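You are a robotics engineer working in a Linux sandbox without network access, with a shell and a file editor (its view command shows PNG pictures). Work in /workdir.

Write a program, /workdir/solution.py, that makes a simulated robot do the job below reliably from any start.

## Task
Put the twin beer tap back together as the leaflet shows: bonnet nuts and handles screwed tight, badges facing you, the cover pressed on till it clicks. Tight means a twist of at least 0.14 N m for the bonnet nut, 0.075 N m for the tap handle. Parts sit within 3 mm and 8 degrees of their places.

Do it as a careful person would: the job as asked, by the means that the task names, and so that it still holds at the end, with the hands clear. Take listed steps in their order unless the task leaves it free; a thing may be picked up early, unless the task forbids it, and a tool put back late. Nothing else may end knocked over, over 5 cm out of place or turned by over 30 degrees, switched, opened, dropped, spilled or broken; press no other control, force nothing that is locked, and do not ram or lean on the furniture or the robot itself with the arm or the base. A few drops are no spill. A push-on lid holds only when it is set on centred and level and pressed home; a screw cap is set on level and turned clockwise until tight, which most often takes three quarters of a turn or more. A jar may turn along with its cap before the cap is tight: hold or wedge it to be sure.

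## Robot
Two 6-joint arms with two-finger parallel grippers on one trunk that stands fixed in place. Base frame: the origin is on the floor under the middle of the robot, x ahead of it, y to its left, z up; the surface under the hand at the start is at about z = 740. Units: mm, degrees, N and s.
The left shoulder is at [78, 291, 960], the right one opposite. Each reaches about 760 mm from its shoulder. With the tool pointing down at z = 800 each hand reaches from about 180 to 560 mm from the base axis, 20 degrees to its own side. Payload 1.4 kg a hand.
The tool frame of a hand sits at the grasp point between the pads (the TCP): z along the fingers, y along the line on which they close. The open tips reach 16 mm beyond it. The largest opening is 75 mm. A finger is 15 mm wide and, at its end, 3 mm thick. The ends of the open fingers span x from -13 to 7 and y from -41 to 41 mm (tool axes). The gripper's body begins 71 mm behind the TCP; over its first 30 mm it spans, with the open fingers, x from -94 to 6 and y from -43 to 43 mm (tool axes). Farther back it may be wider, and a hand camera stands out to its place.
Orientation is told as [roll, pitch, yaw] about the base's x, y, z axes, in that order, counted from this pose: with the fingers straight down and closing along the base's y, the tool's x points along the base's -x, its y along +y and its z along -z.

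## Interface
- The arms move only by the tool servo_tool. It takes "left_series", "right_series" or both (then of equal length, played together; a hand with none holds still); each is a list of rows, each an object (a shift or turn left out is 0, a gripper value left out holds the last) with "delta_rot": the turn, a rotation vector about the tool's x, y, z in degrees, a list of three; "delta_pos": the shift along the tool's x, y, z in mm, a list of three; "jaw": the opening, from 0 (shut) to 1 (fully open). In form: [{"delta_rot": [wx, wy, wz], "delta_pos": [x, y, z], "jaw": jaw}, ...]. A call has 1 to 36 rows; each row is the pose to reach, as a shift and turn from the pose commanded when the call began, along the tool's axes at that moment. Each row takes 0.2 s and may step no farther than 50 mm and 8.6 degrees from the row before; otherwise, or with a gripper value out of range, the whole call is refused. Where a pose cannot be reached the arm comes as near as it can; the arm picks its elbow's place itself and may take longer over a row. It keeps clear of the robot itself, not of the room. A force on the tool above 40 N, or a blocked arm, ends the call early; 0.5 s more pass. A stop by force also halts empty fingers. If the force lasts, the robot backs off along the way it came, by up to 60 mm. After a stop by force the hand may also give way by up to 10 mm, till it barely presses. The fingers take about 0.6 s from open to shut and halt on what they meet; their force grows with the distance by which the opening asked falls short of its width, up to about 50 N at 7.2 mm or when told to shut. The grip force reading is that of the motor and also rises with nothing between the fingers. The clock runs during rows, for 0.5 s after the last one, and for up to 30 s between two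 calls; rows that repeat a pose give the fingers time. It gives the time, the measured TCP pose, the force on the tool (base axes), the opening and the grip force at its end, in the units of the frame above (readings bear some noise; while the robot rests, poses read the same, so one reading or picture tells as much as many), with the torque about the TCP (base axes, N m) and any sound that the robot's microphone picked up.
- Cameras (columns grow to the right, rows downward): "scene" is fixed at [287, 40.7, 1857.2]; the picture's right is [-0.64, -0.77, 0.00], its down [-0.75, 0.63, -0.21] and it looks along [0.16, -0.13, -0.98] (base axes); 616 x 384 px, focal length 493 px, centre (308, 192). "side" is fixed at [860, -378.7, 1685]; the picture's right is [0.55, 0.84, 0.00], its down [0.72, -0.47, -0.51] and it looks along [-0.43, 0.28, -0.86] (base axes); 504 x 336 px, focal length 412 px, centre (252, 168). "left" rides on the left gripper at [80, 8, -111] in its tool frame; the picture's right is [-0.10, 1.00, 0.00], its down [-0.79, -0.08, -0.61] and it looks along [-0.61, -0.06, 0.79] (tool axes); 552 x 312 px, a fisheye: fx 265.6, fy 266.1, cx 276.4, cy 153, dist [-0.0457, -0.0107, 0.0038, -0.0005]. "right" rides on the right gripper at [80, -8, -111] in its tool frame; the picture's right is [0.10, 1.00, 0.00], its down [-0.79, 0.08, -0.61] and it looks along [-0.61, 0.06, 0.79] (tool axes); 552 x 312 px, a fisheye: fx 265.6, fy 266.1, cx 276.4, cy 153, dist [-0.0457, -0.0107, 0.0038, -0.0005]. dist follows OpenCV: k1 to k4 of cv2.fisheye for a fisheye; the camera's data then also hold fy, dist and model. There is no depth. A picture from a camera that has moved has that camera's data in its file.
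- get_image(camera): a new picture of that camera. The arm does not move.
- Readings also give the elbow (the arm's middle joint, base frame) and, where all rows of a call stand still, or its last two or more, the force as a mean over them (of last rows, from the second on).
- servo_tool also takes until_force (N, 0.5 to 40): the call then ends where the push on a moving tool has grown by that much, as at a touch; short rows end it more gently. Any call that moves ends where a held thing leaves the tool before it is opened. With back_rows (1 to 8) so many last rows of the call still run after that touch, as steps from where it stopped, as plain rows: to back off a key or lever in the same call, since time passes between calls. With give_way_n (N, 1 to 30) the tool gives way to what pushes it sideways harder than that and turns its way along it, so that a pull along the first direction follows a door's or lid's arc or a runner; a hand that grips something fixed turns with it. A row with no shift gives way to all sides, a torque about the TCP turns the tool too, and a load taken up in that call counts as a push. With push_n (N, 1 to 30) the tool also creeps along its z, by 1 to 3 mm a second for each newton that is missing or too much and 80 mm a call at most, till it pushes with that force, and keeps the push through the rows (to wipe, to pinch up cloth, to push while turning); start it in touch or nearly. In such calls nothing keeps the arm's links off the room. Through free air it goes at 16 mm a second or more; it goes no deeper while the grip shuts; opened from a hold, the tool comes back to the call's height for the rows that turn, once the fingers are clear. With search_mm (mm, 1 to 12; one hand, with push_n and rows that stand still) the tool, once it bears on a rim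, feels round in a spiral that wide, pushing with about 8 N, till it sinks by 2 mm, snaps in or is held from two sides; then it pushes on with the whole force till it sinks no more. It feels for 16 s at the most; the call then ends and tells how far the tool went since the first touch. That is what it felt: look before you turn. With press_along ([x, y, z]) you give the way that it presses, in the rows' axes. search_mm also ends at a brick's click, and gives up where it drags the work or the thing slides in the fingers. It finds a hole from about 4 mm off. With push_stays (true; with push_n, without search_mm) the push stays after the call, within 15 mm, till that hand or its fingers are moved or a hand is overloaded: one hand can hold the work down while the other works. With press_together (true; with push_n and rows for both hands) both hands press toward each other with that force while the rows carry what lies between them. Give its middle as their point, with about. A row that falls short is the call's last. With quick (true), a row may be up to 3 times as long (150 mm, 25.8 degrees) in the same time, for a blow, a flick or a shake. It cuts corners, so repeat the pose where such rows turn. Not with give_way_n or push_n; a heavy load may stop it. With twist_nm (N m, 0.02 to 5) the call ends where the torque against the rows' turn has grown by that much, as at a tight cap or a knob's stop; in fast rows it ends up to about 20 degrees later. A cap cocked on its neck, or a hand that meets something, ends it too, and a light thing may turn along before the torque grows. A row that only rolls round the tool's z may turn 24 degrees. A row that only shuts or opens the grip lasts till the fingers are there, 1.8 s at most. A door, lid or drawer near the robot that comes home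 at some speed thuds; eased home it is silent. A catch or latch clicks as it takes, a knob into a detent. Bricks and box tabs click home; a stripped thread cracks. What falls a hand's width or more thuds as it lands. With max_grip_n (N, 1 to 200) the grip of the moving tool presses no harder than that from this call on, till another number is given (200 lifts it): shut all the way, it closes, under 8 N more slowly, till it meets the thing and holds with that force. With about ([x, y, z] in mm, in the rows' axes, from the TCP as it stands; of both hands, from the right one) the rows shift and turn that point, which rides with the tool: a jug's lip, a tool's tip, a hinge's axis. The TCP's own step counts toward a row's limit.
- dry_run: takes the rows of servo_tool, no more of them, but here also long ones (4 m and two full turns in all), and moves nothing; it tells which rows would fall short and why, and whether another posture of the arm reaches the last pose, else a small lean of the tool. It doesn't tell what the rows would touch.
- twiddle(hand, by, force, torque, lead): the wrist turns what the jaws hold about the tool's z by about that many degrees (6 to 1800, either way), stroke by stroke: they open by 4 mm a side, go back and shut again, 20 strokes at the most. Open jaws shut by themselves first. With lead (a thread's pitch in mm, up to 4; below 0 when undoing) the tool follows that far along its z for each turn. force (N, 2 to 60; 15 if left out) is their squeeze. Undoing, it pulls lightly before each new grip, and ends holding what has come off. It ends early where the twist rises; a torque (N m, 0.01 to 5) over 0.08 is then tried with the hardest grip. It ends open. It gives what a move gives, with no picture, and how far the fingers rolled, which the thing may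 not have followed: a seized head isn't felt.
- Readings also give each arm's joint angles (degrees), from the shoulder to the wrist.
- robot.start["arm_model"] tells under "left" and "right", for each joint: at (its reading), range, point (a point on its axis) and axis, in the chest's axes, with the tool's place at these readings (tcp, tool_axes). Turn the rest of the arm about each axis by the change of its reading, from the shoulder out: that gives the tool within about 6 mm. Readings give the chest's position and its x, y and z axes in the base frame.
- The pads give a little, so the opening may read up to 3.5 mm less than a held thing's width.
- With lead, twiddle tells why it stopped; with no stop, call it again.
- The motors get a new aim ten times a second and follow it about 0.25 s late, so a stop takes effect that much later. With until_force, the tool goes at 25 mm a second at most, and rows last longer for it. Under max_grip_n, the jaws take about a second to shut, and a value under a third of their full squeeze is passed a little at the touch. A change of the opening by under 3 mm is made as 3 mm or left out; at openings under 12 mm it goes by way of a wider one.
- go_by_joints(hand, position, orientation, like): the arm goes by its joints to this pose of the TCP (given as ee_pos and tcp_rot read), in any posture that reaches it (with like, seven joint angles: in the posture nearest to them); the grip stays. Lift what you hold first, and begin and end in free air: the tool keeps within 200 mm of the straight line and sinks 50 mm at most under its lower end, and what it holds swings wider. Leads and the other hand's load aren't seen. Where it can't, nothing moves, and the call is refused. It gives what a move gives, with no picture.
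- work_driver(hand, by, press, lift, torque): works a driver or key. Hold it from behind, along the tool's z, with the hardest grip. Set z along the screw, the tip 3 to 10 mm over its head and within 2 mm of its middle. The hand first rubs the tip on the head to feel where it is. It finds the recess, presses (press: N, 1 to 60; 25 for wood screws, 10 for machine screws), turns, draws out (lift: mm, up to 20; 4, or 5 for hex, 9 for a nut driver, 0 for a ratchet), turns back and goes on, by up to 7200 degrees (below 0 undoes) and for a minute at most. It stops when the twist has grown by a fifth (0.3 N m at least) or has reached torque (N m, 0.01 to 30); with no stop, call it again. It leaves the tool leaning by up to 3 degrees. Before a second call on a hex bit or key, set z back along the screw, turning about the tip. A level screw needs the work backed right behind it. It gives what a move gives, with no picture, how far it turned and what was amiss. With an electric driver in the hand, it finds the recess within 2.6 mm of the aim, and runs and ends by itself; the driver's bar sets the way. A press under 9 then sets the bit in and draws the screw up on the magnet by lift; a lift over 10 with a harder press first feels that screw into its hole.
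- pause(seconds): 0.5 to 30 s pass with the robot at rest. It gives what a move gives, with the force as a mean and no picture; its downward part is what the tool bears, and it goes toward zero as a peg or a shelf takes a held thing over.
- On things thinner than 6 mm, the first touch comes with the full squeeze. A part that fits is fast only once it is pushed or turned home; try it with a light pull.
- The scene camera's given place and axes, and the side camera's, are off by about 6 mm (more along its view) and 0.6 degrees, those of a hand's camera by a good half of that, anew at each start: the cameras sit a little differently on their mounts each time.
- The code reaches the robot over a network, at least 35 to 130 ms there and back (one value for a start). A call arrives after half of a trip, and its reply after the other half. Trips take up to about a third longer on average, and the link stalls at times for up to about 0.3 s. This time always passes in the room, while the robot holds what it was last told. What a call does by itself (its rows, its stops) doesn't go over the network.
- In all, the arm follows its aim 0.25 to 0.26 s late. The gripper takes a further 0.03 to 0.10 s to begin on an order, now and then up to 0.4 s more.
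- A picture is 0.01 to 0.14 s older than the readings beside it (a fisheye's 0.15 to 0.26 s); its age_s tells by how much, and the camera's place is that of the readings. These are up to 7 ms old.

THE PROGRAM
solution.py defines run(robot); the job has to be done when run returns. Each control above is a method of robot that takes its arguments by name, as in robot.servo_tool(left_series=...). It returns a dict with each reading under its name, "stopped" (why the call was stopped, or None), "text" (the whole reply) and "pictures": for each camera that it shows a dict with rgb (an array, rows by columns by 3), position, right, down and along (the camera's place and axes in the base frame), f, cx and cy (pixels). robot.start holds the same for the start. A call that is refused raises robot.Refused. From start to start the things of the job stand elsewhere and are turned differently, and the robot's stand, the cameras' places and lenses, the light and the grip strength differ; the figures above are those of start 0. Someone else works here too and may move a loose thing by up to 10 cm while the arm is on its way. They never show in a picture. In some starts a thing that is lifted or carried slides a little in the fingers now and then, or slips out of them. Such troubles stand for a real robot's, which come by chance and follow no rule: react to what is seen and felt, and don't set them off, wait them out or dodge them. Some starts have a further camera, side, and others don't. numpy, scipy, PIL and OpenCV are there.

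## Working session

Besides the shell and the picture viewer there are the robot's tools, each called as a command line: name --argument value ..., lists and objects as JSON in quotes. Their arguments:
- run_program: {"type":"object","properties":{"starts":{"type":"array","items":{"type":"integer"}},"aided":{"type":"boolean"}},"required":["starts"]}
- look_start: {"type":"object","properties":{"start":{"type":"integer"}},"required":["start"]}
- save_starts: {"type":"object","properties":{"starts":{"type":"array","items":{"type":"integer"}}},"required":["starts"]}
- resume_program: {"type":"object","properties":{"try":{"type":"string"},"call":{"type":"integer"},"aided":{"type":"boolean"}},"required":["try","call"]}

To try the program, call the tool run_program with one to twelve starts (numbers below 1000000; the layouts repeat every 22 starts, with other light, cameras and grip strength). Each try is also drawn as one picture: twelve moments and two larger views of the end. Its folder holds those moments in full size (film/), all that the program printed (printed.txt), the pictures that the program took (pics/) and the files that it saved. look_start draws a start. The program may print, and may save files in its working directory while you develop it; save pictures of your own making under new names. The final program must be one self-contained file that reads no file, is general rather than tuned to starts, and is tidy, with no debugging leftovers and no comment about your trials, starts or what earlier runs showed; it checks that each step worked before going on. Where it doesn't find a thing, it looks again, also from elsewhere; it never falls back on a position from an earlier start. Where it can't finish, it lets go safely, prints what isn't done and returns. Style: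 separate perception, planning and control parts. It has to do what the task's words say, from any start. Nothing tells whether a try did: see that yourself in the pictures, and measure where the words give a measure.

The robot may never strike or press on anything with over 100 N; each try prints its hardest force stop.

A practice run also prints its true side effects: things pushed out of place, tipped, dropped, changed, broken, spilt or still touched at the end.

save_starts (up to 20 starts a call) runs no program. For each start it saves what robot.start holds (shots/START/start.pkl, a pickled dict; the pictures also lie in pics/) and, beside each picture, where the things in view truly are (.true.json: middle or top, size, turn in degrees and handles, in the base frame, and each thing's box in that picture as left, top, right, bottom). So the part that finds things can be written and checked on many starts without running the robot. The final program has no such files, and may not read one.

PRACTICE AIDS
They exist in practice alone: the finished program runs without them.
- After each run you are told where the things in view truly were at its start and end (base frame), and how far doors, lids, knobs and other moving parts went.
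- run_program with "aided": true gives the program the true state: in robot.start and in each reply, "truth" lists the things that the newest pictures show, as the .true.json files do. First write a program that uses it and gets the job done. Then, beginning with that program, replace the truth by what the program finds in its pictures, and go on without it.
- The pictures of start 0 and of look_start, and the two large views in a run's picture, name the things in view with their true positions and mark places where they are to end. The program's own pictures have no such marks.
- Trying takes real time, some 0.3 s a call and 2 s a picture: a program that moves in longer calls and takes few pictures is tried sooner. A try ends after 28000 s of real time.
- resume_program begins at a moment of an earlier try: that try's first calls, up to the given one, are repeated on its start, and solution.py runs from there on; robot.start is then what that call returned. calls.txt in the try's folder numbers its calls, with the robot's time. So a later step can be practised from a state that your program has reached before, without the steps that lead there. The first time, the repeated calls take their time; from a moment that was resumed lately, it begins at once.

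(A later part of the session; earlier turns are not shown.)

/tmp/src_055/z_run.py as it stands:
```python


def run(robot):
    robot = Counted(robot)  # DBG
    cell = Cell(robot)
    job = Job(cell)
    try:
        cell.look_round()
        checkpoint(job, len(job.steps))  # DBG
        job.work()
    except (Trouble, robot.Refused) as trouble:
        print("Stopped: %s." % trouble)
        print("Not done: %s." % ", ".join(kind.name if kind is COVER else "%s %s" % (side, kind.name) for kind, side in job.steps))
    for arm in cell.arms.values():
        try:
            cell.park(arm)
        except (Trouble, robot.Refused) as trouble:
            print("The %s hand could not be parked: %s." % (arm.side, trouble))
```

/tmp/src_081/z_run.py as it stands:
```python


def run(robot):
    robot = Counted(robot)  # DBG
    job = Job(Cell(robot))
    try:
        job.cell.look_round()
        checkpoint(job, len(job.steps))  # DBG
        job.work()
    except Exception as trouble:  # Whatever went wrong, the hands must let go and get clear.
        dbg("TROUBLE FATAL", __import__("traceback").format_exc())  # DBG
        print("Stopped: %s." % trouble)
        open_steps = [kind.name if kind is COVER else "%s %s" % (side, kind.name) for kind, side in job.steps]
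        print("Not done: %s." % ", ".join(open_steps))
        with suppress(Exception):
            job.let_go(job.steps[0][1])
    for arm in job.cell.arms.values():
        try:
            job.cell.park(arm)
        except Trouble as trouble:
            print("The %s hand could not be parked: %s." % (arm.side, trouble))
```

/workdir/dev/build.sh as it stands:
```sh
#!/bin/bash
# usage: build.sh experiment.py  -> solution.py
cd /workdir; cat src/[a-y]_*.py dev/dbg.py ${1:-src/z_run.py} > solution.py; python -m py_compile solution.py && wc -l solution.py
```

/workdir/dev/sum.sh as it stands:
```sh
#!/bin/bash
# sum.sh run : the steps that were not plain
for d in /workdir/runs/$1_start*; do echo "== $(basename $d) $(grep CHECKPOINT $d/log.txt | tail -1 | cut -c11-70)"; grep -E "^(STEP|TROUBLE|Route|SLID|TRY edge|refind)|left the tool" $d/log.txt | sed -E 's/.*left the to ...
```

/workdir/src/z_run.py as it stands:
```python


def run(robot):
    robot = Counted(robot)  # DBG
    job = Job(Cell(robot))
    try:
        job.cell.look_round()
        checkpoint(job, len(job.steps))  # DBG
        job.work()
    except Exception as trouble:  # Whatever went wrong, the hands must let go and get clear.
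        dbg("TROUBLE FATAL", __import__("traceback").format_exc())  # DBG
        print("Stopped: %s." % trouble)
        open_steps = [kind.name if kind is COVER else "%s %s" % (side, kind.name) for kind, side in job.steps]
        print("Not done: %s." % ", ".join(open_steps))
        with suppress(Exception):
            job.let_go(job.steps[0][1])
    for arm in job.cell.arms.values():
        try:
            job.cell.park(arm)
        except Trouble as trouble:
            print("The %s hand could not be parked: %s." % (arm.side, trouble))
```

run_program --starts '[111,114,104,116,117,118,119,120]'

```text
start 111: the program ran to its end; ended at 1565 s after 843 calls; force stops 0; side effects: none; picture: runs/090_start111/film.png
truly, at the start (base frame, mm): seat ring middle [370.0, -96.0, 746.0], turned 100.0 degrees; ball lever middle [509.0, 276.0, 788.0], turned -90.0 degrees; friction ring middle [570.0, 47.0, 750.0], turned -111.0 degrees; beer badge middle [509.0, 201.0, 783.0], turned -90.0 degrees; seat ring middle [390.0, -431.0, 746.0], turned -55.0 degrees; ball lever middle [448.0, -271.0, 788.0], turned -97.0 degrees; friction ring middle [481.0, -337.0, 751.0], turned 155.0 degrees; water badge middle [457.0, -197.0, 783.0], turned -97.0 degrees; bonnet nut middle [315.0, 61.0, 757.0], turned -160.0 degrees; tap handle middle [382.0, 6.0, 751.0], turned 96.0 degrees; bonnet nut middle [408.0, -184.0, 767.0], turned 87.0 degrees; tap handle middle [587.0, -322.0, 751.0], turned -73.0 degrees; manifold cover middle [241.0, 0.0, 747.0], turned 32.0 degrees; parts board middle [408.0, -266.0, 759.0], turned -97.0 degrees; parts board middle [469.0, 276.0, 759.0], turned -90.0 degrees
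truly, at the end (base frame, mm): ball lever middle [456.0, 60.0, 855.0], turned -92.0 degrees; friction ring middle [456.0, 60.0, 858.0], turned -172.0 degrees; beer badge middle [533.0, 60.0, 861.0], turned -90.0 degrees; ball lever middle [456.0, -81.0, 855.0], turned -91.0 degrees; friction ring middle [457.0, -80.0, 858.0], turned -176.0 degrees; water badge middle [533.0, -80.0, 861.0], turned -90.0 degrees; bonnet nut middle [457.0, 60.0, 849.0], turned -135.0 degrees; tap handle middle [456.0, 60.0, 922.0], turned -114.0 degrees; bonnet nut middle [457.0, -80.0, 849.0], turned 107.0 degrees; tap handle middle [456.0, -81.0, 922.0], turned -150.0 degrees; manifold cover middle [532.0, -10.0, 843.0], turned -28.0 degrees; parts board middle [408.0, -266.0, 759.0], turned -97.0 degrees; parts board middle [469.0, 276.0, 759.0], turned -90.0 degrees

start 114: the program ran to its end; ended at 1444 s after 765 calls; force stops 0; side effects: none; picture: runs/090_start114/film.png
truly, at the start (base frame, mm): seat ring middle [249.0, 481.0, 756.0], turned -26.0 degrees; ball lever middle [297.0, 541.0, 788.0], turned -77.0 degrees; friction ring middle [189.0, 243.0, 744.0], turned -117.0 degrees; beer badge middle [313.0, 468.0, 783.0], turned -77.0 degrees; seat ring middle [561.0, 73.0, 746.0], turned 150.0 degrees; ball lever middle [691.0, 216.0, 788.0], turned -52.0 degrees; friction ring middle [366.0, 258.0, 744.0], turned -81.0 degrees; water badge middle [645.0, 275.0, 783.0], turned -52.0 degrees; bonnet nut middle [222.0, 611.0, 767.0], turned -99.0 degrees; tap handle middle [363.0, 447.0, 751.0], turned -25.0 degrees; bonnet nut middle [581.0, 274.0, 767.0], turned -59.0 degrees; tap handle middle [511.0, 41.0, 751.0], turned -101.0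 degrees; manifold cover middle [392.0, 182.0, 747.0], turned -54.0 degrees; parts board middle [257.0, 532.0, 759.0], turned -77.0 degrees
truly, at the end (base frame, mm): ball lever middle [386.0, 400.0, 855.0], turned -48.0 degrees; beer badge middle [440.0, 454.0, 861.0], turned -44.0 degrees; ball lever middle [485.0, 301.0, 855.0], turned -47.0 degrees; water badge middle [538.0, 354.0, 861.0], turned -46.0 degrees; bonnet nut middle [387.0, 401.0, 849.0], turned -135.0 degrees; tap handle middle [386.0, 400.0, 922.0], turned -48.0 degrees; bonnet nut middle [486.0, 302.0, 849.0], turned -84.0 degrees; tap handle middle [485.0, 301.0, 922.0], turned 179.0 degrees; manifold cover middle [489.0, 404.0, 843.0], turned -19.0 degrees; parts board middle [255.0, 531.0, 759.0], turned -78.0 degrees

start 104: the program ran to its end; ended at 1338 s after 743 calls; force stops 0; side effects: none; picture: runs/090_start104/film.png
truly, at the start (base frame, mm): seat ring middle [485.0, 421.0, 746.0], turned -161.0 degrees; ball lever middle [481.0, 229.0, 788.0], turned -80.0 degrees; friction ring middle [330.0, -59.0, 744.0], turned -147.0 degrees; beer badge middle [494.0, 155.0, 783.0], turned -80.0 degrees; seat ring middle [700.0, -410.0, 746.0], turned 56.0 degrees; ball lever middle [593.0, -298.0, 788.0], turned -76.0 degrees; friction ring middle [314.0, -376.0, 744.0], turned 59.0 degrees; water badge middle [574.0, -225.0, 783.0], turned -76.0 degrees; bonnet nut middle [435.0, 59.0, 757.0], turned -164.0 degrees; tap handle middle [420.0, 290.0, 761.0], turned -103.0 degrees; bonnet nut middle [411.0, -266.0, 757.0], turned 52.0 degrees; tap handle middle [646.0, -394.0, 760.0], turned 176.0 degrees; manifold cover middle [276.0, 12.0, 747.0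], turned 40.0 degrees; parts board middle [441.0, 222.0, 759.0], turned -80.0 degrees; parts board middle [554.0, -308.0, 759.0], turned -76.0 degrees
truly, at the end (base frame, mm): ball lever middle [456.0, 9.0, 855.0], turned -90.0 degrees; beer badge middle [532.0, 9.0, 861.0], turned -90.0 degrees; seat ring middle [457.0, -130.0, 839.0], turned 119.0 degrees; ball lever middle [457.0, -130.0, 855.0], turned -92.0 degrees; friction ring middle [456.0, -130.0, 858.0], turned 130.0 degrees; water badge middle [532.0, -130.0, 861.0], turned -90.0 degrees; bonnet nut middle [457.0, 10.0, 849.0], turned -165.0 degrees; tap handle middle [456.0, 9.0, 922.0], turned 122.0 degrees; bonnet nut middle [457.0, -130.0, 849.0], turned 76.0 degrees; tap handle middle [457.0, -130.0, 922.0], turned -142.0 degrees; manifold cover middle [532.0, -60.0, 843.0], turned -10.0 degrees; parts board middle [441.0, 222.0, 759.0], turned -80.0 degrees; parts board middle [554.0, -307.0, 759.0], turned -76.0 degrees

start 116: the program ran to its end; ended at 1746 s after 1008 calls; force stops 0; side effects: none; picture: runs/090_start116/film.png
truly, at the start (base frame, mm): seat ring middle [456.0, 319.0, 756.0], turned 29.0 degrees; ball lever middle [463.0, 233.0, 788.0], turned -63.0 degrees; friction ring middle [384.0, -11.0, 744.0], turned 25.0 degrees; beer badge middle [497.0, 167.0, 783.0], turned -63.0 degrees; seat ring middle [436.0, -456.0, 746.0], turned 15.0 degrees; ball lever middle [587.0, -325.0, 788.0], turned -90.0 degrees; friction ring middle [473.0, -79.0, 744.0], turned 169.0 degrees; water badge middle [587.0, -250.0, 783.0], turned -90.0 degrees; bonnet nut middle [528.0, -33.0, 757.0], turned 47.0 degrees; tap handle middle [465.0, 132.0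, 760.0], turned 98.0 degrees; bonnet nut middle [513.0, -179.0, 756.0], turned -8.0 degrees; tap handle middle [675.0, -304.0, 751.0], turned -157.0 degrees; manifold cover middle [364.0, -214.0, 747.0], turned -128.0 degrees; parts board middle [427.0, 215.0, 759.0], turned -63.0 degrees; parts board middle [547.0, -325.0, 759.0], turned -90.0 degrees
truly, at the end (base frame, mm): ball lever middle [556.0, 10.0, 855.0], turned -92.0 degrees; friction ring middle [557.0, 10.0, 858.0], turned 10.0 degrees; beer badge middle [630.0, 10.0, 861.0], turned -89.0 degrees; ball lever middle [556.0, -131.0, 855.0], turned -91.0 degrees; friction ring middle [557.0, -131.0, 858.0], turned 165.0 degrees; water badge middle [630.0, -130.0, 861.0], turned -91.0 degrees; bonnet nut middle [557.0, -130.0, 849.0], turned 15.0 degrees; tap handle middle [556.0, 10.0, 922.0], turned 126.0 degrees; bonnet nut middle [557.0, 10.0, 849.0], turned -134.0 degrees; tap handle middle [556.0, -131.0, 922.0], turned -173.0 degrees; manifold cover middle [632.0, -60.0, 843.0], turned -118.0 degrees; parts board middle [427.0, 215.0, 759.0], turned -63.0 degrees; parts board middle [547.0, -325.0, 759.0], turned -90.0 degrees

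start 117: the program ran to its end; ended at 1553 s after 828 calls; force stops 0; side effects: none; picture: runs/090_start117/film.png
truly, at the start (base frame, mm): seat ring middle [303.0, 132.0, 746.0], turned 115.0 degrees; ball lever middle [523.0, 123.0, 788.0], turned -96.0 degrees; friction ring middle [716.0, 6.0, 744.0], turned 164.0 degrees; beer badge middle [514.0, 49.0, 783.0], turned -96.0 degrees; seat ring middle [325.0, -523.0, 746.0], turned -125.0 degrees; ball lever middle [537.0, -425.0, 788.0], turned -90.0 degrees; friction ring middle [618.0, -358.0, 744.0], turned 148.0 degrees; water badge middle [537.0, -350.0, 783.0], turned -90.0 degrees; bonnet nut middle [509.0, 185.0, 767.0], turned -128.0 degrees; tap handle middle [629.0, 82.0, 751.0], turned 76.0 degrees; bonnet nut middle [681.0, -534.0, 757.0], turned -133.0 degrees; tap handle middle [371.0, -435.0, 751.0], turned 30.0 degrees; manifold cover middle [454.0, -194.0, 747.0], turned 18.0 degrees; parts board middle [497.0, -425.0, 759.0], turned -90.0 degrees; parts board middle [483.0, 128.0, 759.0], turned -96.0 degrees
truly, at the end (base frame, mm): ball lever middle [506.0, -91.0, 855.0], turned -90.0 degrees; friction ring middle [507.0, -90.0, 858.0], turned 167.0 degrees; beer badge middle [582.0, -90.0, 861.0], turned -91.0 degrees; ball lever middle [507.0, -230.0, 855.0], turned -91.0 degrees; friction ring middle [507.0, -230.0, 858.0], turned 138.0 degrees; water badge middle [582.0, -230.0, 861.0], turned -91.0 degrees; bonnet nut middle [507.0, -90.0, 849.0], turned -159.0 degrees; tap handle middle [506.0, -91.0, 922.0], turned -94.0 degrees; bonnet nut middle [507.0, -230.0, 849.0], turned 144.0 degrees; tap handle middle [507.0, -230.0, 922.0], turned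 137.0 degrees; manifold cover middle [582.0, -160.0, 843.0], turned 88.0 degrees; parts board middle [497.0, -425.0, 759.0], turned -90.0 degrees; parts board middle [483.0, 128.0, 759.0], turned -96.0 degrees

start 118: the program ran to its end; ended at 1440 s after 801 calls; force stops 0; side effects: none; picture: runs/090_start118/film.png
truly, at the start (base frame, mm): seat ring middle [625.0, 151.0, 746.0], turned -167.0 degrees; ball lever middle [485.0, 177.0, 788.0], turned -87.0 degrees; friction ring middle [413.0, -122.0, 744.0], turned 148.0 degrees; beer badge middle [488.0, 102.0, 783.0], turned -87.0 degrees; seat ring middle [565.0, -363.0, 746.0], turned 26.0 degrees; ball lever middle [464.0, -388.0, 788.0], turned -90.0 degrees; friction ring middle [561.0, -283.0, 744.0], turned -113.0 degrees; water badge middle [464.0, -313.0, 783.0], turned -90.0 degrees; bonnet nut middle [309.0, 24.0, 757.0], turned -73.0 degrees; tap handle middle [301.0, 126.0, 751.0], turned -71.0 degrees; bonnet nut middle [216.0, -329.0, 757.0], turned 118.0 degrees; tap handle middle [276.0, -166.0, 751.0], turned -64.0 degrees; manifold cover middle [262.0, -225.0, 747.0], turned 79.0 degrees; parts board middle [445.0, 175.0, 759.0], turned -87.0 degrees; parts board middle [424.0, -388.0, 759.0], turned -90.0 degrees
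truly, at the end (base frame, mm): ball lever middle [456.0, -40.0, 855.0], turned -91.0 degrees; friction ring middle [457.0, -41.0, 858.0], turned 150.0 degrees; beer badge middle [532.0, -41.0, 861.0], turned -90.0 degrees; ball lever middle [457.0, -180.0, 855.0], turned -91.0 degrees; friction ring middle [457.0, -179.0, 858.0], turned -95.0 degrees; water badge middle [532.0, -180.0, 861.0], turned -91.0 degrees; bonnet nut middle [457.0, -40.0, 849.0], turned -128.0 degrees; tap handle middle [456.0, -40.0, 922.0], turned 71.0 degrees; bonnet nut middle [457.0, -180.0, 849.0], turned 150.0 degrees; tap handle middle [457.0, -180.0, 922.0], turned -161.0 degrees; manifold cover middle [532.0, -110.0, 843.0], turned 29.0 degrees; parts board middle [424.0, -388.0, 759.0], turned -90.0 degrees; parts board middle [445.0, 175.0, 759.0], turned -87.0 degrees

start 119: the program ran to its end; ended at 1367 s after 735 calls; force stops 0; side effects: none; picture: runs/090_start119/film.png
truly, at the start (base frame, mm): seat ring middle [361.0, 114.0, 756.0], turned -138.0 degrees; ball lever middle [456.0, 221.0, 788.0], turned -85.0 degrees; friction ring middle [472.0, 282.0, 754.0], turned 9.0 degrees; beer badge middle [462.0, 146.0, 783.0], turned -85.0 degrees; seat ring middle [391.0, -152.0, 746.0], turned 114.0 degrees; ball lever middle [537.0, -275.0, 788.0], turned -90.0 degrees; friction ring middle [654.0, -229.0, 744.0], turned 69.0 degrees; water badge middle [537.0, -200.0, 783.0], turned -90.0 degrees; bonnet nut middle [544.0, 221.0, 757.0], turned 155.0 degrees; tap handle middle [332.0, 355.0, 755.0], turned 43.0 degrees; bonnet nut middle [653.0, -327.0, 757.0], turned 28.0 degrees; tap handle middle [369.0, -221.0, 751.0], turned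 -159.0 degrees; manifold cover middle [385.0, 41.0, 747.0], turned -131.0 degrees; parts board middle [416.0, 217.0, 759.0], turned -85.0 degrees; parts board middle [497.0, -275.0, 759.0], turned -90.0 degrees
truly, at the end (base frame, mm): seat ring middle [507.0, 60.0, 839.0], turned -121.0 degrees; ball lever middle [506.0, 60.0, 855.0], turned -91.0 degrees; friction ring middle [507.0, 60.0, 858.0], turned -37.0 degrees; beer badge middle [582.0, 59.0, 861.0], turned -91.0 degrees; seat ring middle [507.0, -80.0, 839.0], turned 119.0 degrees; ball lever middle [506.0, -81.0, 855.0], turned -91.0 degrees; friction ring middle [506.0, -81.0, 858.0], turned 74.0 degrees; water badge middle [583.0, -79.0, 861.0], turned -91.0 degrees; bonnet nut middle [507.0, 60.0, 849.0], turned 126.0 degrees; tap handle middle [506.0, 60.0, 922.0], turned -124.0 degrees; bonnet nut middle [507.0, -80.0, 849.0], turned 47.0 degrees; tap handle middle [506.0, -81.0, 922.0], turned -152.0 degrees; manifold cover middle [582.0, -10.0, 843.0], turned -151.0 degrees; parts board middle [416.0, 217.0, 759.0], turned -85.0 degrees; parts board middle [497.0, -275.0, 759.0], turned -90.0 degrees

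start 120: the program ran to its end; ended at 1583 s after 849 calls; force stops 0; side effects: none; picture: runs/090_start120/film.png
truly, at the start (base frame, mm): seat ring middle [511.0, 61.0, 749.0], turned 62.0 degrees; ball lever middle [626.0, 319.0, 788.0], turned -76.0 degrees; friction ring middle [413.0, 117.0, 744.0], turned 10.0 degrees; beer badge middle [644.0, 246.0, 783.0], turned -76.0 degrees; seat ring middle [459.0, 12.0, 746.0], turned -42.0 degrees; ball lever middle [440.0, -208.0, 788.0], turned -101.0 degrees; friction ring middle [680.0, -336.0, 744.0], turned -27.0 degrees; water badge middle [454.0, -134.0, 783.0], turned -101.0 degrees; bonnet nut middle [320.0, 362.0, 757.0], turned 176.0 degrees; tap handle middle [565.0, 324.0, 761.0], turned 149.0 degrees; bonnet nut middle [518.0, -439.0, 757.0], turned 35.0 degrees; tap handle middle [423.0, -35.0, 751.0], turned -108.0 degrees; manifold cover middle [282.0, 79.0, 747.0], turned -115.0 degrees; parts board middle [401.0, -200.0, 759.0], turned -101.0 degrees; parts board middle [587.0, 309.0, 759.0], turned -76.0 degrees
truly, at the end (base frame, mm): ball lever middle [506.0, 110.0, 855.0], turned -93.0 degrees; friction ring middle [507.0, 110.0, 858.0], turned 3.0 degrees; beer badge middle [583.0, 110.0, 861.0], turned -89.0 degrees; seat ring middle [507.0, 110.0, 839.0], turned -30.0 degrees; ball lever middle [507.0, -31.0, 855.0], turned -91.0 degrees; water badge middle [582.0, -30.0, 861.0], turned -91.0 degrees; bonnet nut middle [507.0, 110.0, 849.0], turned 106.0 degrees; tap handle middle [506.0, 110.0, 922.0], turned -156.0 degrees; bonnet nut middle [507.0, -30.0, 849.0], turned 85.0 degrees; tap handle middle [507.0, -31.0, 922.0], turned -41.0 degrees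; manifold cover middle [582.0, 40.0, 843.0], turned -65.0 degrees; parts board middle [401.0, -200.0, 759.0], turned -101.0 degrees; parts board middle [587.0, 309.0, 759.0], turned -76.0 degrees
```

```bash
cd /workdir; dev/sum.sh 090 160 | head -120; grep -c -E "NARROW|no free way" runs/090_start*/log.txt
```

```text
== 090_start104  0 call 742 real 918 cpu 156 rss 452
seat ring right: seat rest 4.01 right 40 40 [167 -350 6] 0 | seat fit 0.69 right 9 10 [-264 81 6] 1 | e | 
== 090_start111  0 call 842 real 1118 cpu 217 rss 449
friction ring left: fric drag 6.37 left 55 43 [38 56 10] 0 | fric drag 7.13 left 59 56 [37 55 10] 0 | fric drag 6.36 left 52 46 [48 65 10] 90 | fric rest 4.45 l
== 090_start114  0 call 764 real 1012 cpu 201 rss 373
friction ring left: fric drag 3.18 left 47 47 [-326 98 4] 0 | fric drag 3.24 left 43 43 [-326 99 4] 0 | fric fit 0.88 left 1 0 [-277 47 4] 1 | e | 
handle left: hand drag 4.6 left 20 20 [-59 118 11] 89 | hand rest 3.27 left 15 11 [-34 162 11] 88 | S [0.57 -0.41 -2.25 0.4 1.27 -0.11] | hand fit 1.1 left 27 6
== 090_start116  0 call 1007 real 1293 cpu 230 rss 454
friction ring left: fric fit 0.97 left 30 30 [-249 49 4] 1 | e | e | e | 
bonnet nut left: bonn fit 1.31 right 40 40 [-105 27 18] 0 | !the bonnet nut is no longer where it was | bonn rest 4.41 right 41 41 [-119 -118 17] 90 | bonn fit 
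handle left: hand fit 1.31 left 13 80 [-164 193 20] 88 | e | e | e | 
handle right: hand rest 3.76 right 33 30 [43 -243 10] 87 | hand fit 0.58 right 6 80 [-324 48 10] 86 | S [-1.5 -0.12 3.08 -0.5 -2.74 1.1] | e | 
badge left: badg fit 1.92 left 41 41 [-135 227 44] 0 | refind [0.77 0.74 0.71] | S [1.71 1.86 0.01 -1.99 3.37 2.7] | e | e | e | refind [0.64 0.59] | 
== 090_start117  0 call 827 real 1078 cpu 187 rss 453
seat ring left: seat fit 0.82 right 20 20 [-280 291 6] 1 | !the seat ring is no longer where it was | seat fit 0.77 right 20 20 [-229 300 6] 1 | S [-0.48 0.17 -
friction ring left: fric drag 3.51 left 58 48 [135 166 4] 1 | fric fit 1.55 right 40 40 [59 190 4] 1 | e | e | e | 
handle left: hand rest 2.65 left 30 30 [48 241 10] 88 | hand fit 0.65 right 16 70 [-293 161 10] 86 | e | 
== 090_start118  0 call 800 real 1019 cpu 174 rss 451
seat ring left: seat fit 1.36 left 40 40 [92 261 6] 1 | e | e | e | 
friction ring left: fric fit 1.24 left 30 30 [-119 -12 4] 0 | !the friction ring is no longer where it was | fric fit 0.87 right 21 20 [-184 60 4] 1 | e | 
bonnet nut right: bonn rest 2.41 right 30 30 [-316 -218 17] 0 | bonn fit 0.71 right 10 10 [-216 80 18] 1 | refind [0.63 0.6] | 
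== 090_start119  0 call 734 real 957 cpu 160 rss 454
== 090_start120  0 call 848 real 1111 cpu 222 rss 452
seat ring left: seat drag 1.88 right 42 42 [-72 21 9] 90 | seat rest 4.45 right 35 0 [-92 27 9] 89 | seat fit 1 left 31 30 [-123 -27 6] 1 | e | refind [0.67 0.6
handle right: hand rest 2.1 left 44 41 [-159 -75 11] 87 | hand fit 0.62 left 8 80 [-253 3 10] 88 | e | e | 
runs/090_start104/log.txt:0
runs/090_start111/log.txt:0
runs/090_start114/log.txt:3
runs/090_start116/log.txt:0
runs/090_start117/log.txt:0
runs/090_start118/log.txt:0
runs/090_start119/log.txt:0
runs/090_start120/log.txt:0
```

```bash
cd /workdir && grep -n -E "NARROW|no free way" runs/090_start114/log.txt | cut -c1-250; cat runs/090_start*/printed.txt | cut -c1-200 | tail -20; ls runs/090_start114; head -20 runs/090_start114/log.txt | cut -c1-200
```

```text
797:NARROW 18
960:NARROW 18
1027:NARROW 18
calls.txt
cp_0.pkl
cp_1.pkl
cp_10.pkl
cp_11.pkl
cp_12.pkl
cp_13.pkl
cp_2.pkl
cp_3.pkl
cp_4.pkl
cp_5.pkl
cp_6.pkl
cp_7.pkl
cp_8.pkl
cp_9.pkl
film
film.png
log.txt
pics
printed.txt
s_001.png
s_002.png
s_003.png
s_004.png
s_005.png
s_006.png
s_007.png
s_008.png
s_009.png
s_010.png
s_011.png
s_012.png
s_013.png
s_014.png
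s_015.png
s_016.png
s_017.png
s_018.png
s_019.png
s_020.png
s_021.png
s_022.png
s_023.png
s_024.png
s_025.png
s_026.png
s_027.png
s_028.png
s_029.png
s_030.png
s_031.png
s_032.png
s_033.png
s_034.png
s_035.png
s_036.png
s_037.png
s_038.png
s_039.png
s_040.png
s_041.png
s_042.png
s_043.png
s_044.png
s_045.png
s_046.png
s_047.png
s_048.png
s_049.png
s_050.png
s_051.png
s_052.png
s_053.png
s_054.png
s_055.png
s_056.png
s_057.png
s_058.png
s_059.png
s_060.png
s_061.png
s_062.png
s_063.png
s_064.png
s_065.png
s_066.png
s_067.png
s_068.png
s_069.png
s_070.png
s_071.png
s_072.png
s_073.png
s_074.png
s_075.png
s_076.png
s_077.png
s_078.png
s_079.png
s_080.png
s_081.png
s_082.png
s_083.png
s_084.png
s_085.png
s_086.png
s_087.png
s_088.png
s_089.png
s_090.png
s_091.png
s_092.png
s_093.png
s_094.png
s_095.png
s_096.png
s_097.png
s_098.png
s_099.png
s_100.png
s_101.png
s_102.png
s_103.png
s_104.png
s_105.png
s_106.png
s_107.png
s_108.png
s_109.png
s_110.png
s_111.png
s_112.png
s_113.png
s_114.png
s_115.png
s_116.png
s_117.png
s_118.png
s_119.png
s_120.png
s_121.png
s_122.png
s_123.png
s_124.png
s_125.png
s_126.png
s_127.png
s_128.png
s_129.png
s_130.png
s_131.png
s_132.png
s_133.png
s_134.png
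s_135.png
s_136.png
s_137.png
s_138.png
s_139.png
s_140.png
s_141.png
s_142.png
s_143.png
s_144.png
s_145.png
s_146.png
s_147.png
s_148.png
s_149.png
s_150.png
s_151.png
s_152.png
s_153.png
s_154.png
s_155.png
s_156.png
snaps.pkl
solution.py
  send l 4 to [240.0, 289.0, 1009.7] err [0.0, -1.0, -0.3] [-0.0, -0.2, -0.2] F [2.2, 0.0, 1.8] T [-0.06, -0.06, 0.02] w 74.9 0.1  
  send r 7 to [242.5, -290.4, 1009.8] err [2.5, -0.4, -0.2] [-0.1, -0.3, 0.4] F [2.6, -0.5, 1.5] T [0.01, -0.02, 0.02] w 74.9 0.1  
tap [773.57, 397.23, 45.11] 0.4
align ['scene'] [[102.0, 285.0]] 0.36
align ['side'] [[99.0, 264.0]] 0.38
tap [486.98, 408.75, 47.07] 0.4
align ['scene'] [[120.0, 174.0]] 0.69
improve scene doubt 2.0 ['tap'] [[109.0, 174.0]]
align ['side'] [[187.0, 250.0]] 0.75
improve side doubt 1.5 ['tap'] [[172.0, 252.0]]
left board [255.97, 516.56, 14.6] 0.63
right board [651.0, 194.72, 39.3] 0.67
leaflet [633.63, 416.87, 44.8] 0.58 [631.13, 407.15, 47.19]
wall 1 [740.0]
wall -1 [640.0]
  send l 2 to [239.2, 289.8, 1009.7] err [-0.8, -0.2, -0.3] [-0.1, -0.3, -0.1] F [0.3, -0.6, 0.6] T [0.03, 0.0, 0.04] w 24.2 0.1 {'max_grip_n': 200} 
  send l 2 to [239.2, 289.6, 1009.7] err [-0.8, -0.4, -0.3] [-0.1, -0.3, -0.1] F [-1.2, -0.6, 0.2] T [0.0, 0.02, -0.01] w 74.9 0.1 {'max_grip_n': 200} 
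mount left [77.36, 8.78, -109.82]
  send l 10 to [158.3, 489.2, 921.8] err [-0.6, -1.1, 1.8] [-0.3, -0.1, 0.1] F [0.7, 2.7, -0.2] T [-0.04, -0.03, -0.05] w 74.9 0.0  
  send l 8 to [340.2, 356.7, 960.7] err [-2.5, -2.4, -1.4] [-0.1, 0.2, -0.0] F [-2.9, -0.8, -1.6] T [-0.02, 0.05, 0.0] w 74.9 0.0  
```

View /workdir/runs/090_start114/film.png

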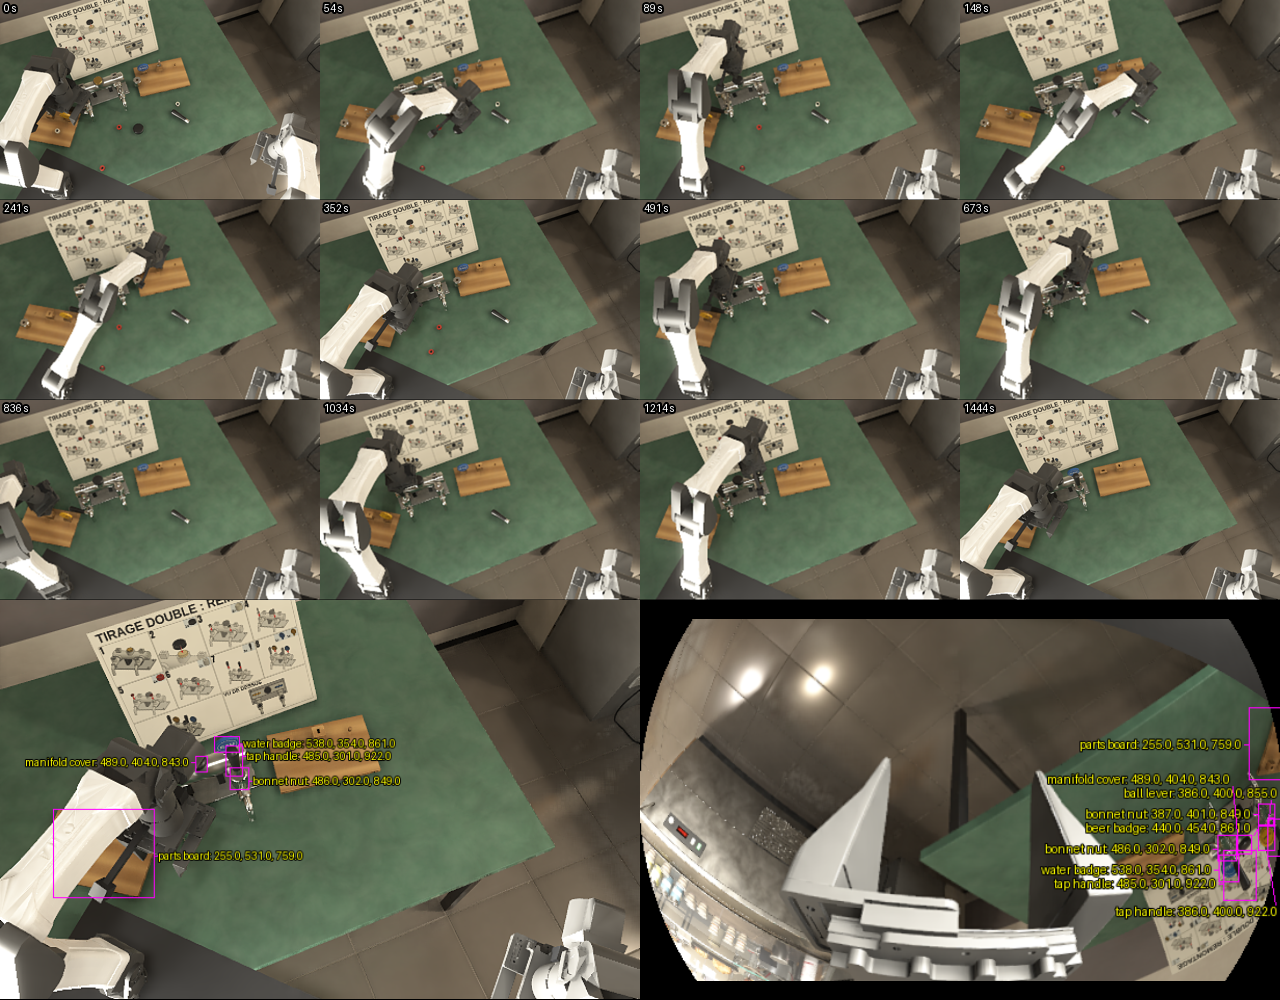

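```bash
cd /workdir && dev/build.sh dev/x_noside.py && cat dev/x_noside.py && df -h /workdir | tail -1
```

```text
3092 solution.py


def run(robot):
    robot = Counted(robot); robot.start = dict(robot.start, pictures={k: v for k, v in robot.start["pictures"].items() if k != "side"})
    job = Job(Cell(robot))
    try:
        job.cell.look_round()
        checkpoint(job, len(job.steps))  # DBG
        job.work()
    except Exception as trouble:  # Whatever went wrong, the hands must let go and get clear.
        dbg("TROUBLE FATAL", __import__("traceback").format_exc())  # DBG
        print("Stopped: %s." % trouble)
        open_steps = [kind.name if kind is COVER else "%s %s" % (side, kind.name) for kind, side in job.steps]
        print("Not done: %s." % ", ".join(open_steps))
        with suppress(Exception):
            job.let_go(job.steps[0][1])
    for arm in job.cell.arms.values():
        try:
            job.cell.park(arm)
        except Trouble as trouble:
            print("The %s hand could not be parked: %s." % (arm.side, trouble))
/dev/vda        252G   20G   62G  25% /
```

run_program --starts '[114,121,122,123,124,125,126,127]'

```text
start 114: the program ran to its end; ended at 1382 s after 721 calls; force stops 0; side effects: none; picture: runs/091_start114/film.png
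truly, at the start (base frame, mm): seat ring middle [249.0, 481.0, 756.0], turned -26.0 degrees; ball lever middle [297.0, 541.0, 788.0], turned -77.0 degrees; friction ring middle [189.0, 243.0, 744.0], turned -117.0 degrees; beer badge middle [313.0, 468.0, 783.0], turned -77.0 degrees; seat ring middle [561.0, 73.0, 746.0], turned 150.0 degrees; ball lever middle [691.0, 216.0, 788.0], turned -52.0 degrees; friction ring middle [366.0, 258.0, 744.0], turned -81.0 degrees; water badge middle [645.0, 275.0, 783.0], turned -52.0 degrees; bonnet nut middle [222.0, 611.0, 767.0], turned -99.0 degrees; tap handle middle [363.0, 447.0, 751.0], turned -25.0 degrees; bonnet nut middle [581.0, 274.0, 767.0], turned -59.0 degrees; tap handle middle [511.0, 41.0, 751.0], turned -101.0 degrees; manifold cover middle [392.0, 182.0, 747.0], turned -54.0 degrees; parts board middle [257.0, 532.0, 759.0], turned -77.0 degrees
truly, at the end (base frame, mm): seat ring middle [387.0, 401.0, 839.0], turned -107.0 degrees; ball lever middle [387.0, 400.0, 855.0], turned -47.0 degrees; friction ring middle [387.0, 400.0, 858.0], turned -22.0 degrees; beer badge middle [440.0, 454.0, 861.0], turned -44.0 degrees; seat ring middle [486.0, 302.0, 839.0], turned 166.0 degrees; ball lever middle [485.0, 302.0, 855.0], turned -46.0 degrees; friction ring middle [486.0, 302.0, 858.0], turned -116.0 degrees; water badge middle [538.0, 353.0, 861.0], turned -45.0 degrees; bonnet nut middle [387.0, 401.0, 849.0], turned -134.0 degrees; tap handle middle [387.0, 400.0, 922.0], turned 112.0 degrees; bonnet nut middle [486.0, 302.0, 849.0], turned -84.0 degrees; tap handle middle [485.0, 302.0, 922.0], turned -168.0 degrees; manifold cover middle [489.0, 404.0, 843.0], turned -19.0 degrees; parts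 board middle [257.0, 532.0, 759.0], turned -77.0 degrees

start 121: the program ran to its end; ended at 1456 s after 775 calls; force stops 0; side effects: none; picture: runs/091_start121/film.png
truly, at the start (base frame, mm): seat ring middle [284.0, 123.0, 746.0], turned 57.0 degrees; ball lever middle [520.0, 223.0, 788.0], turned -113.0 degrees; friction ring middle [481.0, -63.0, 750.0], turned -75.0 degrees; beer badge middle [490.0, 155.0, 783.0], turned -113.0 degrees; seat ring middle [432.0, -215.0, 756.0], turned 17.0 degrees; ball lever middle [498.0, -331.0, 788.0], turned -92.0 degrees; friction ring middle [350.0, -133.0, 744.0], turned -11.0 degrees; water badge middle [501.0, -256.0, 783.0], turned -92.0 degrees; bonnet nut middle [578.0, 62.0, 761.0], turned -40.0 degrees; tap handle middle [450.0, 287.0, 760.0], turned 164.0 degrees; bonnet nut middle [224.0, -95.0, 757.0], turned 89.0 degrees; tap handle middle [314.0, -381.0, 751.0], turned -178.0 degrees; manifold cover middle [367.0, -37.0, 747.0], turned 62.0 degrees; parts board middle [483.0, 239.0, 759.0], turned -113.0 degrees; parts board middle [458.0, -329.0, 759.0], turned -92.0 degrees
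truly, at the end (base frame, mm): seat ring middle [457.0, 10.0, 839.0], turned 89.0 degrees; ball lever middle [457.0, 9.0, 855.0], turned -91.0 degrees; friction ring middle [458.0, 9.0, 858.0], turned -39.0 degrees; beer badge middle [530.0, 9.0, 861.0], turned -89.0 degrees; seat ring middle [457.0, -131.0, 839.0], turned 61.0 degrees; ball lever middle [457.0, -130.0, 855.0], turned -90.0 degrees; friction ring middle [457.0, -130.0, 858.0], turned -35.0 degrees; water badge middle [532.0, -130.0, 861.0], turned -90.0 degrees; bonnet nut middle [457.0, 10.0, 849.0], turned -78.0 degrees; tap handle middle [457.0, 9.0, 922.0], turned 150.0 degrees; bonnet nut middle [457.0, -130.0, 849.0], turned 137.0 degrees; tap handle middle [457.0, -130.0, 922.0], turned 107.0 degrees; manifold cover middle [532.0, -60.0, 843.0], turned 52.0 degrees; parts board middle [458.0, -329.0, 759.0], turned -92.0 degrees; parts board middle [483.0, 240.0, 759.0], turned -113.0 degrees

start 122: the program ran to its end; ended at 1452 s after 807 calls; force stops 0; side effects: none; picture: runs/091_start122/film.png
truly, at the start (base frame, mm): seat ring middle [691.0, 63.0, 746.0], turned -140.0 degrees; ball lever middle [495.0, 139.0, 788.0], turned -81.0 degrees; friction ring middle [413.0, -58.0, 744.0], turned -104.0 degrees; beer badge middle [506.0, 65.0, 783.0], turned -81.0 degrees; seat ring middle [428.0, -544.0, 749.0], turned -180.0 degrees; ball lever middle [526.0, -403.0, 788.0], turned -86.0 degrees; friction ring middle [398.0, -257.0, 744.0], turned 126.0 degrees; water badge middle [522.0, -329.0, 783.0], turned -86.0 degrees; bonnet nut middle [607.0, 162.0, 757.0], turned -152.0 degrees; tap handle middle [408.0, 315.0, 751.0], turned -92.0 degrees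; bonnet nut middle [650.0, -355.0, 757.0], turned -103.0 degrees; tap handle middle [621.0, -471.0, 751.0], turned -168.0 degrees; manifold cover middle [292.0, -425.0, 747.0], turned 84.0 degrees; parts board middle [487.0, -406.0, 759.0], turned -86.0 degrees; parts board middle [455.0, 133.0, 759.0], turned -81.0 degrees
truly, at the end (base frame, mm): seat ring middle [507.0, -90.0, 839.0], turned -150.0 degrees; ball lever middle [506.0, -91.0, 855.0], turned -91.0 degrees; friction ring middle [507.0, -91.0, 858.0], turned -129.0 degrees; beer badge middle [582.0, -90.0, 861.0], turned -90.0 degrees; ball lever middle [506.0, -230.0, 855.0], turned -91.0 degrees; friction ring middle [506.0, -231.0, 858.0], turned 118.0 degrees; water badge middle [582.0, -230.0, 861.0], turned -90.0 degrees; bonnet nut middle [507.0, -90.0, 849.0], turned -164.0 degrees; tap handle middle [506.0, -91.0, 922.0], turned -174.0 degrees; bonnet nut middle [507.0, -230.0, 849.0], turned -112.0 degrees; tap handle middle [506.0, -230.0, 922.0], turned -155.0 degrees; manifold cover middle [582.0, -160.0, 843.0], turned -174.0 degrees; parts board middle [455.0, 133.0, 759.0], turned -81.0 degrees; parts board middle [486.0, -406.0, 759.0], turned -86.0 degrees

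start 123: the program ran to its end; ended at 1543 s after 842 calls; force stops 0; side effects: none; picture: runs/091_start123/film.png
truly, at the start (base frame, mm): seat ring middle [482.0, -32.0, 746.0], turned 126.0 degrees; ball lever middle [544.0, 125.0, 788.0], turned -113.0 degrees; friction ring middle [351.0, -187.0, 744.0], turned 137.0 degrees; beer badge middle [514.0, 56.0, 783.0], turned -113.0 degrees; seat ring middle [437.0, -134.0, 746.0], turned 143.0 degrees; ball lever middle [537.0, -425.0, 788.0], turned -90.0 degrees; friction ring middle [437.0, -354.0, 754.0], turned 66.0 degrees; water badge middle [537.0, -350.0, 783.0], turned -90.0 degrees; bonnet nut middle [362.0, 87.0, 756.0], turned 65.0 degrees; tap handle middle [575.0, 69.0, 758.0], turned -69.0 degrees; bonnet nut middle [610.0, -527.0, 757.0], turned 54.0 degrees; tap handle middle [309.0, -219.0, 751.0], turned 69.0 degrees; manifold cover middle [333.0, -315.0, 747.0], turned 33.0 degrees; parts board middle [497.0, -425.0, 759.0], turned -90.0 degrees; parts board middle [507.0, 140.0, 759.0], turned -113.0 degrees
truly, at the end (base frame, mm): seat ring middle [507.0, -90.0, 839.0], turned 121.0 degrees; ball lever middle [506.0, -90.0, 855.0], turned -91.0 degrees; friction ring middle [506.0, -90.0, 858.0], turned 117.0 degrees; beer badge middle [582.0, -90.0, 861.0], turned -90.0 degrees; seat ring middle [507.0, -230.0, 839.0], turned 132.0 degrees; ball lever middle [506.0, -231.0, 855.0], turned -91.0 degrees; friction ring middle [506.0, -231.0, 858.0], turned 76.0 degrees; water badge middle [583.0, -230.0, 861.0], turned -90.0 degrees; bonnet nut middle [507.0, -90.0, 849.0], turned 4.0 degrees; tap handle middle [506.0, -90.0, 922.0], turned -174.0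 degrees; bonnet nut middle [507.0, -230.0, 849.0], turned 80.0 degrees; tap handle middle [506.0, -231.0, 922.0], turned -164.0 degrees; manifold cover middle [582.0, -160.0, 843.0], turned 2.0 degrees; parts board middle [497.0, -425.0, 759.0], turned -90.0 degrees; parts board middle [507.0, 140.0, 759.0], turned -113.0 degrees

start 124: the program ran to its end; ended at 1387 s after 753 calls; force stops 0; side effects: none; picture: runs/091_start124/film.png
truly, at the start (base frame, mm): seat ring middle [431.0, 256.0, 750.0], turned -150.0 degrees; ball lever middle [466.0, 127.0, 788.0], turned -96.0 degrees; friction ring middle [545.0, 161.0, 744.0], turned -12.0 degrees; beer badge middle [458.0, 53.0, 783.0], turned -96.0 degrees; seat ring middle [320.0, -161.0, 746.0], turned 142.0 degrees; ball lever middle [487.0, -425.0, 788.0], turned -90.0 degrees; friction ring middle [550.0, -350.0, 744.0], turned 7.0 degrees; water badge middle [487.0, -350.0, 783.0], turned -90.0 degrees; bonnet nut middle [404.0, 292.0, 757.0], turned 10.0 degrees; tap handle middle [297.0, -1.0, 751.0], turned -10.0 degrees; bonnet nut middle [316.0, -259.0, 757.0], turned -87.0 degrees; tap handle middle [377.0, -507.0, 760.0], turned 82.0 degrees; manifold cover middle [231.0, -374.0, 747.0], turned 6.0 degrees; parts board middle [426.0, 132.0, 759.0], turned -96.0 degrees; parts board middle [447.0, -425.0, 759.0], turned -90.0 degrees
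truly, at the end (base frame, mm): ball lever middle [456.0, -90.0, 855.0], turned -91.0 degrees; friction ring middle [457.0, -91.0, 858.0], turned -39.0 degrees; beer badge middle [532.0, -90.0, 861.0], turned -90.0 degrees; seat ring middle [457.0, -231.0, 839.0], turned 152.0 degrees; ball lever middle [456.0, -230.0, 855.0], turned -91.0 degrees; friction ring middle [457.0, -230.0, 858.0], turned 65.0 degrees; water badge middle [532.0, -230.0, 861.0], turned -91.0 degrees; bonnet nut middle [457.0, -90.0, 849.0], turned -177.0 degrees; tap handle middle [456.0, -90.0, 922.0], turned -135.0 degrees; bonnet nut middle [457.0, -230.0, 849.0], turned -117.0 degrees; tap handle middle [456.0, -230.0, 922.0], turned 159.0 degrees; manifold cover middle [532.0, -160.0, 843.0], turned 66.0 degrees; parts board middle [447.0, -425.0, 759.0], turned -90.0 degrees; parts board middle [426.0, 132.0, 759.0], turned -96.0 degrees

start 125: the program ran to its end; ended at 1440 s after 818 calls; force stops 0; side effects: none; picture: runs/091_start125/film.png
truly, at the start (base frame, mm): seat ring middle [434.0, 162.0, 746.0], turned 79.0 degrees; ball lever middle [537.0, 305.0, 788.0], turned -90.0 degrees; friction ring middle [499.0, 41.0, 744.0], turned 21.0 degrees; beer badge middle [537.0, 230.0, 783.0], turned -90.0 degrees; seat ring middle [330.0, -381.0, 746.0], turned 20.0 degrees; ball lever middle [620.0, -244.0, 788.0], turned -72.0 degrees; friction ring middle [555.0, -161.0, 754.0], turned 125.0 degrees; water badge middle [596.0, -173.0, 783.0], turned -72.0 degrees; bonnet nut middle [333.0, 343.0, 757.0], turned -1.0 degrees; tap handle middle [543.0, 175.0, 750.0], turned 84.0 degrees; bonnet nut middle [314.0, -101.0, 757.0], turned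 -14.0 degrees; tap handle middle [575.0, -212.0, 761.0], turned 6.0 degrees; manifold cover middle [412.0, 54.0, 747.0], turned -57.0 degrees; parts board middle [497.0, 305.0, 759.0], turned -90.0 degrees; parts board middle [582.0, -257.0, 759.0], turned -72.0 degrees
truly, at the end (base frame, mm): seat ring middle [507.0, 110.0, 839.0], turned 88.0 degrees; ball lever middle [507.0, 110.0, 855.0], turned -90.0 degrees; friction ring middle [507.0, 110.0, 858.0], turned 1.0 degrees; beer badge middle [583.0, 110.0, 861.0], turned -90.0 degrees; seat ring middle [507.0, -30.0, 839.0], turned 50.0 degrees; ball lever middle [507.0, -30.0, 855.0], turned -90.0 degrees; friction ring middle [507.0, -31.0, 858.0], turned 140.0 degrees; water badge middle [583.0, -30.0, 861.0], turned -89.0 degrees; bonnet nut middle [507.0, 110.0, 849.0], turned -71.0 degrees; tap handle middle [507.0, 110.0, 922.0], turned 176.0 degrees; bonnet nut middle [507.0, -30.0, 849.0], turned -44.0 degrees; tap handle middle [507.0, -30.0, 922.0], turned -66.0 degrees; manifold cover middle [582.0, 40.0, 843.0], turned -57.0 degrees; parts board middle [497.0, 305.0, 759.0], turned -90.0 degrees; parts board middle [582.0, -257.0, 759.0], turned -72.0 degrees

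start 126: the program ran to its end; ended at 27 s after 19 calls; force stops 0; side effects: none; picture: runs/091_start126/film.png
truly, at the start (base frame, mm): seat ring middle [485.0, 421.0, 746.0], turned -161.0 degrees; ball lever middle [481.0, 229.0, 788.0], turned -80.0 degrees; friction ring middle [330.0, -59.0, 744.0], turned -147.0 degrees; beer badge middle [494.0, 155.0, 783.0], turned -80.0 degrees; seat ring middle [700.0, -410.0, 746.0], turned 56.0 degrees; ball lever middle [593.0, -298.0, 788.0], turned -76.0 degrees; friction ring middle [314.0, -376.0, 744.0], turned 59.0 degrees; water badge middle [574.0, -226.0, 783.0], turned -76.0 degrees; bonnet nut middle [435.0, 59.0, 757.0], turned -164.0 degrees; tap handle middle [421.0, 290.0, 761.0], turned -103.0 degrees; bonnet nut middle [411.0, -266.0, 757.0], turned 52.0 degrees; tap handle middle [646.0, -394.0, 760.0], turned 176.0 degrees; manifold cover middle [276.0, 12.0, 747.0], turned 40.0 degrees; parts board middle [441.0, 222.0, 759.0], turned -80.0 degrees
truly, at the end (base frame, mm): seat ring middle [485.0, 421.0, 746.0], turned -161.0 degrees; ball lever middle [481.0, 229.0, 788.0], turned -80.0 degrees; friction ring middle [330.0, -59.0, 744.0], turned -147.0 degrees; beer badge middle [494.0, 155.0, 783.0], turned -80.0 degrees; seat ring middle [700.0, -410.0, 746.0], turned 56.0 degrees; ball lever middle [593.0, -298.0, 788.0], turned -76.0 degrees; friction ring middle [314.0, -376.0, 744.0], turned 59.0 degrees; water badge middle [574.0, -226.0, 783.0], turned -76.0 degrees; bonnet nut middle [435.0, 59.0, 757.0], turned -164.0 degrees; tap handle middle [421.0, 290.0, 761.0], turned -103.0 degrees; bonnet nut middle [411.0, -266.0, 757.0], turned 52.0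 degrees; tap handle middle [646.0, -394.0, 760.0], turned 176.0 degrees; manifold cover middle [276.0, 12.0, 747.0], turned 40.0 degrees; parts board middle [441.0, 222.0, 759.0], turned -80.0 degrees; parts board middle [554.0, -308.0, 759.0], turned -76.0 degrees
Stopped: the tap is not in sight.
Not done: cover, left seat ring, right seat ring, left ball lever, right ball lever, left friction ring, right friction ring, left bonnet nut, right bonnet nut, left handle, right handle, left badge, right badge.

start 127: the program ran to its end; ended at 1453 s after 816 calls; force stops 0; side effects: none; picture: runs/091_start127/film.png
truly, at the start (base frame, mm): seat ring middle [464.0, -22.0, 746.0], turned -114.0 degrees; ball lever middle [488.0, 296.0, 788.0], turned -69.0 degrees; friction ring middle [434.0, -68.0, 744.0], turned -23.0 degrees; beer badge middle [515.0, 226.0, 783.0], turned -69.0 degrees; seat ring middle [548.0, 99.0, 752.0], turned 27.0 degrees; ball lever middle [535.0, -318.0, 788.0], turned -88.0 degrees; friction ring middle [543.0, -161.0, 744.0], turned 154.0 degrees; water badge middle [532.0, -243.0, 783.0], turned -88.0 degrees; bonnet nut middle [367.0, 176.0, 757.0], turned 100.0 degrees; tap handle middle [624.0, 202.0, 751.0], turned -23.0 degrees; bonnet nut middle [504.0, -428.0, 767.0], turned -10.0 degrees; tap handle middle [475.0, -292.0, 761.0], turned 63.0 degrees; manifold cover middle [367.0, -46.0, 747.0], turned -139.0 degrees; parts board middle [450.0, 281.0, 759.0], turned -69.0 degrees; parts board middle [495.0, -319.0, 759.0], turned -88.0 degrees
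truly, at the end (base frame, mm): ball lever middle [507.0, 60.0, 855.0], turned -91.0 degrees; beer badge middle [583.0, 59.0, 861.0], turned -90.0 degrees; ball lever middle [507.0, -81.0, 855.0], turned -91.0 degrees; water badge middle [580.0, -80.0, 861.0], turned -90.0 degrees; bonnet nut middle [507.0, 60.0, 849.0], turned -167.0 degrees; tap handle middle [507.0, 60.0, 922.0], turned 110.0 degrees; bonnet nut middle [507.0, -80.0, 849.0], turned 29.0 degrees; tap handle middle [507.0, -81.0, 922.0], turned -63.0 degrees; manifold cover middle [582.0, -10.0, 843.0], turned -150.0 degrees; parts board middle [450.0, 281.0, 759.0], turned -69.0 degrees; parts board middle [495.0, -319.0, 759.0], turned -88.0 degrees
```

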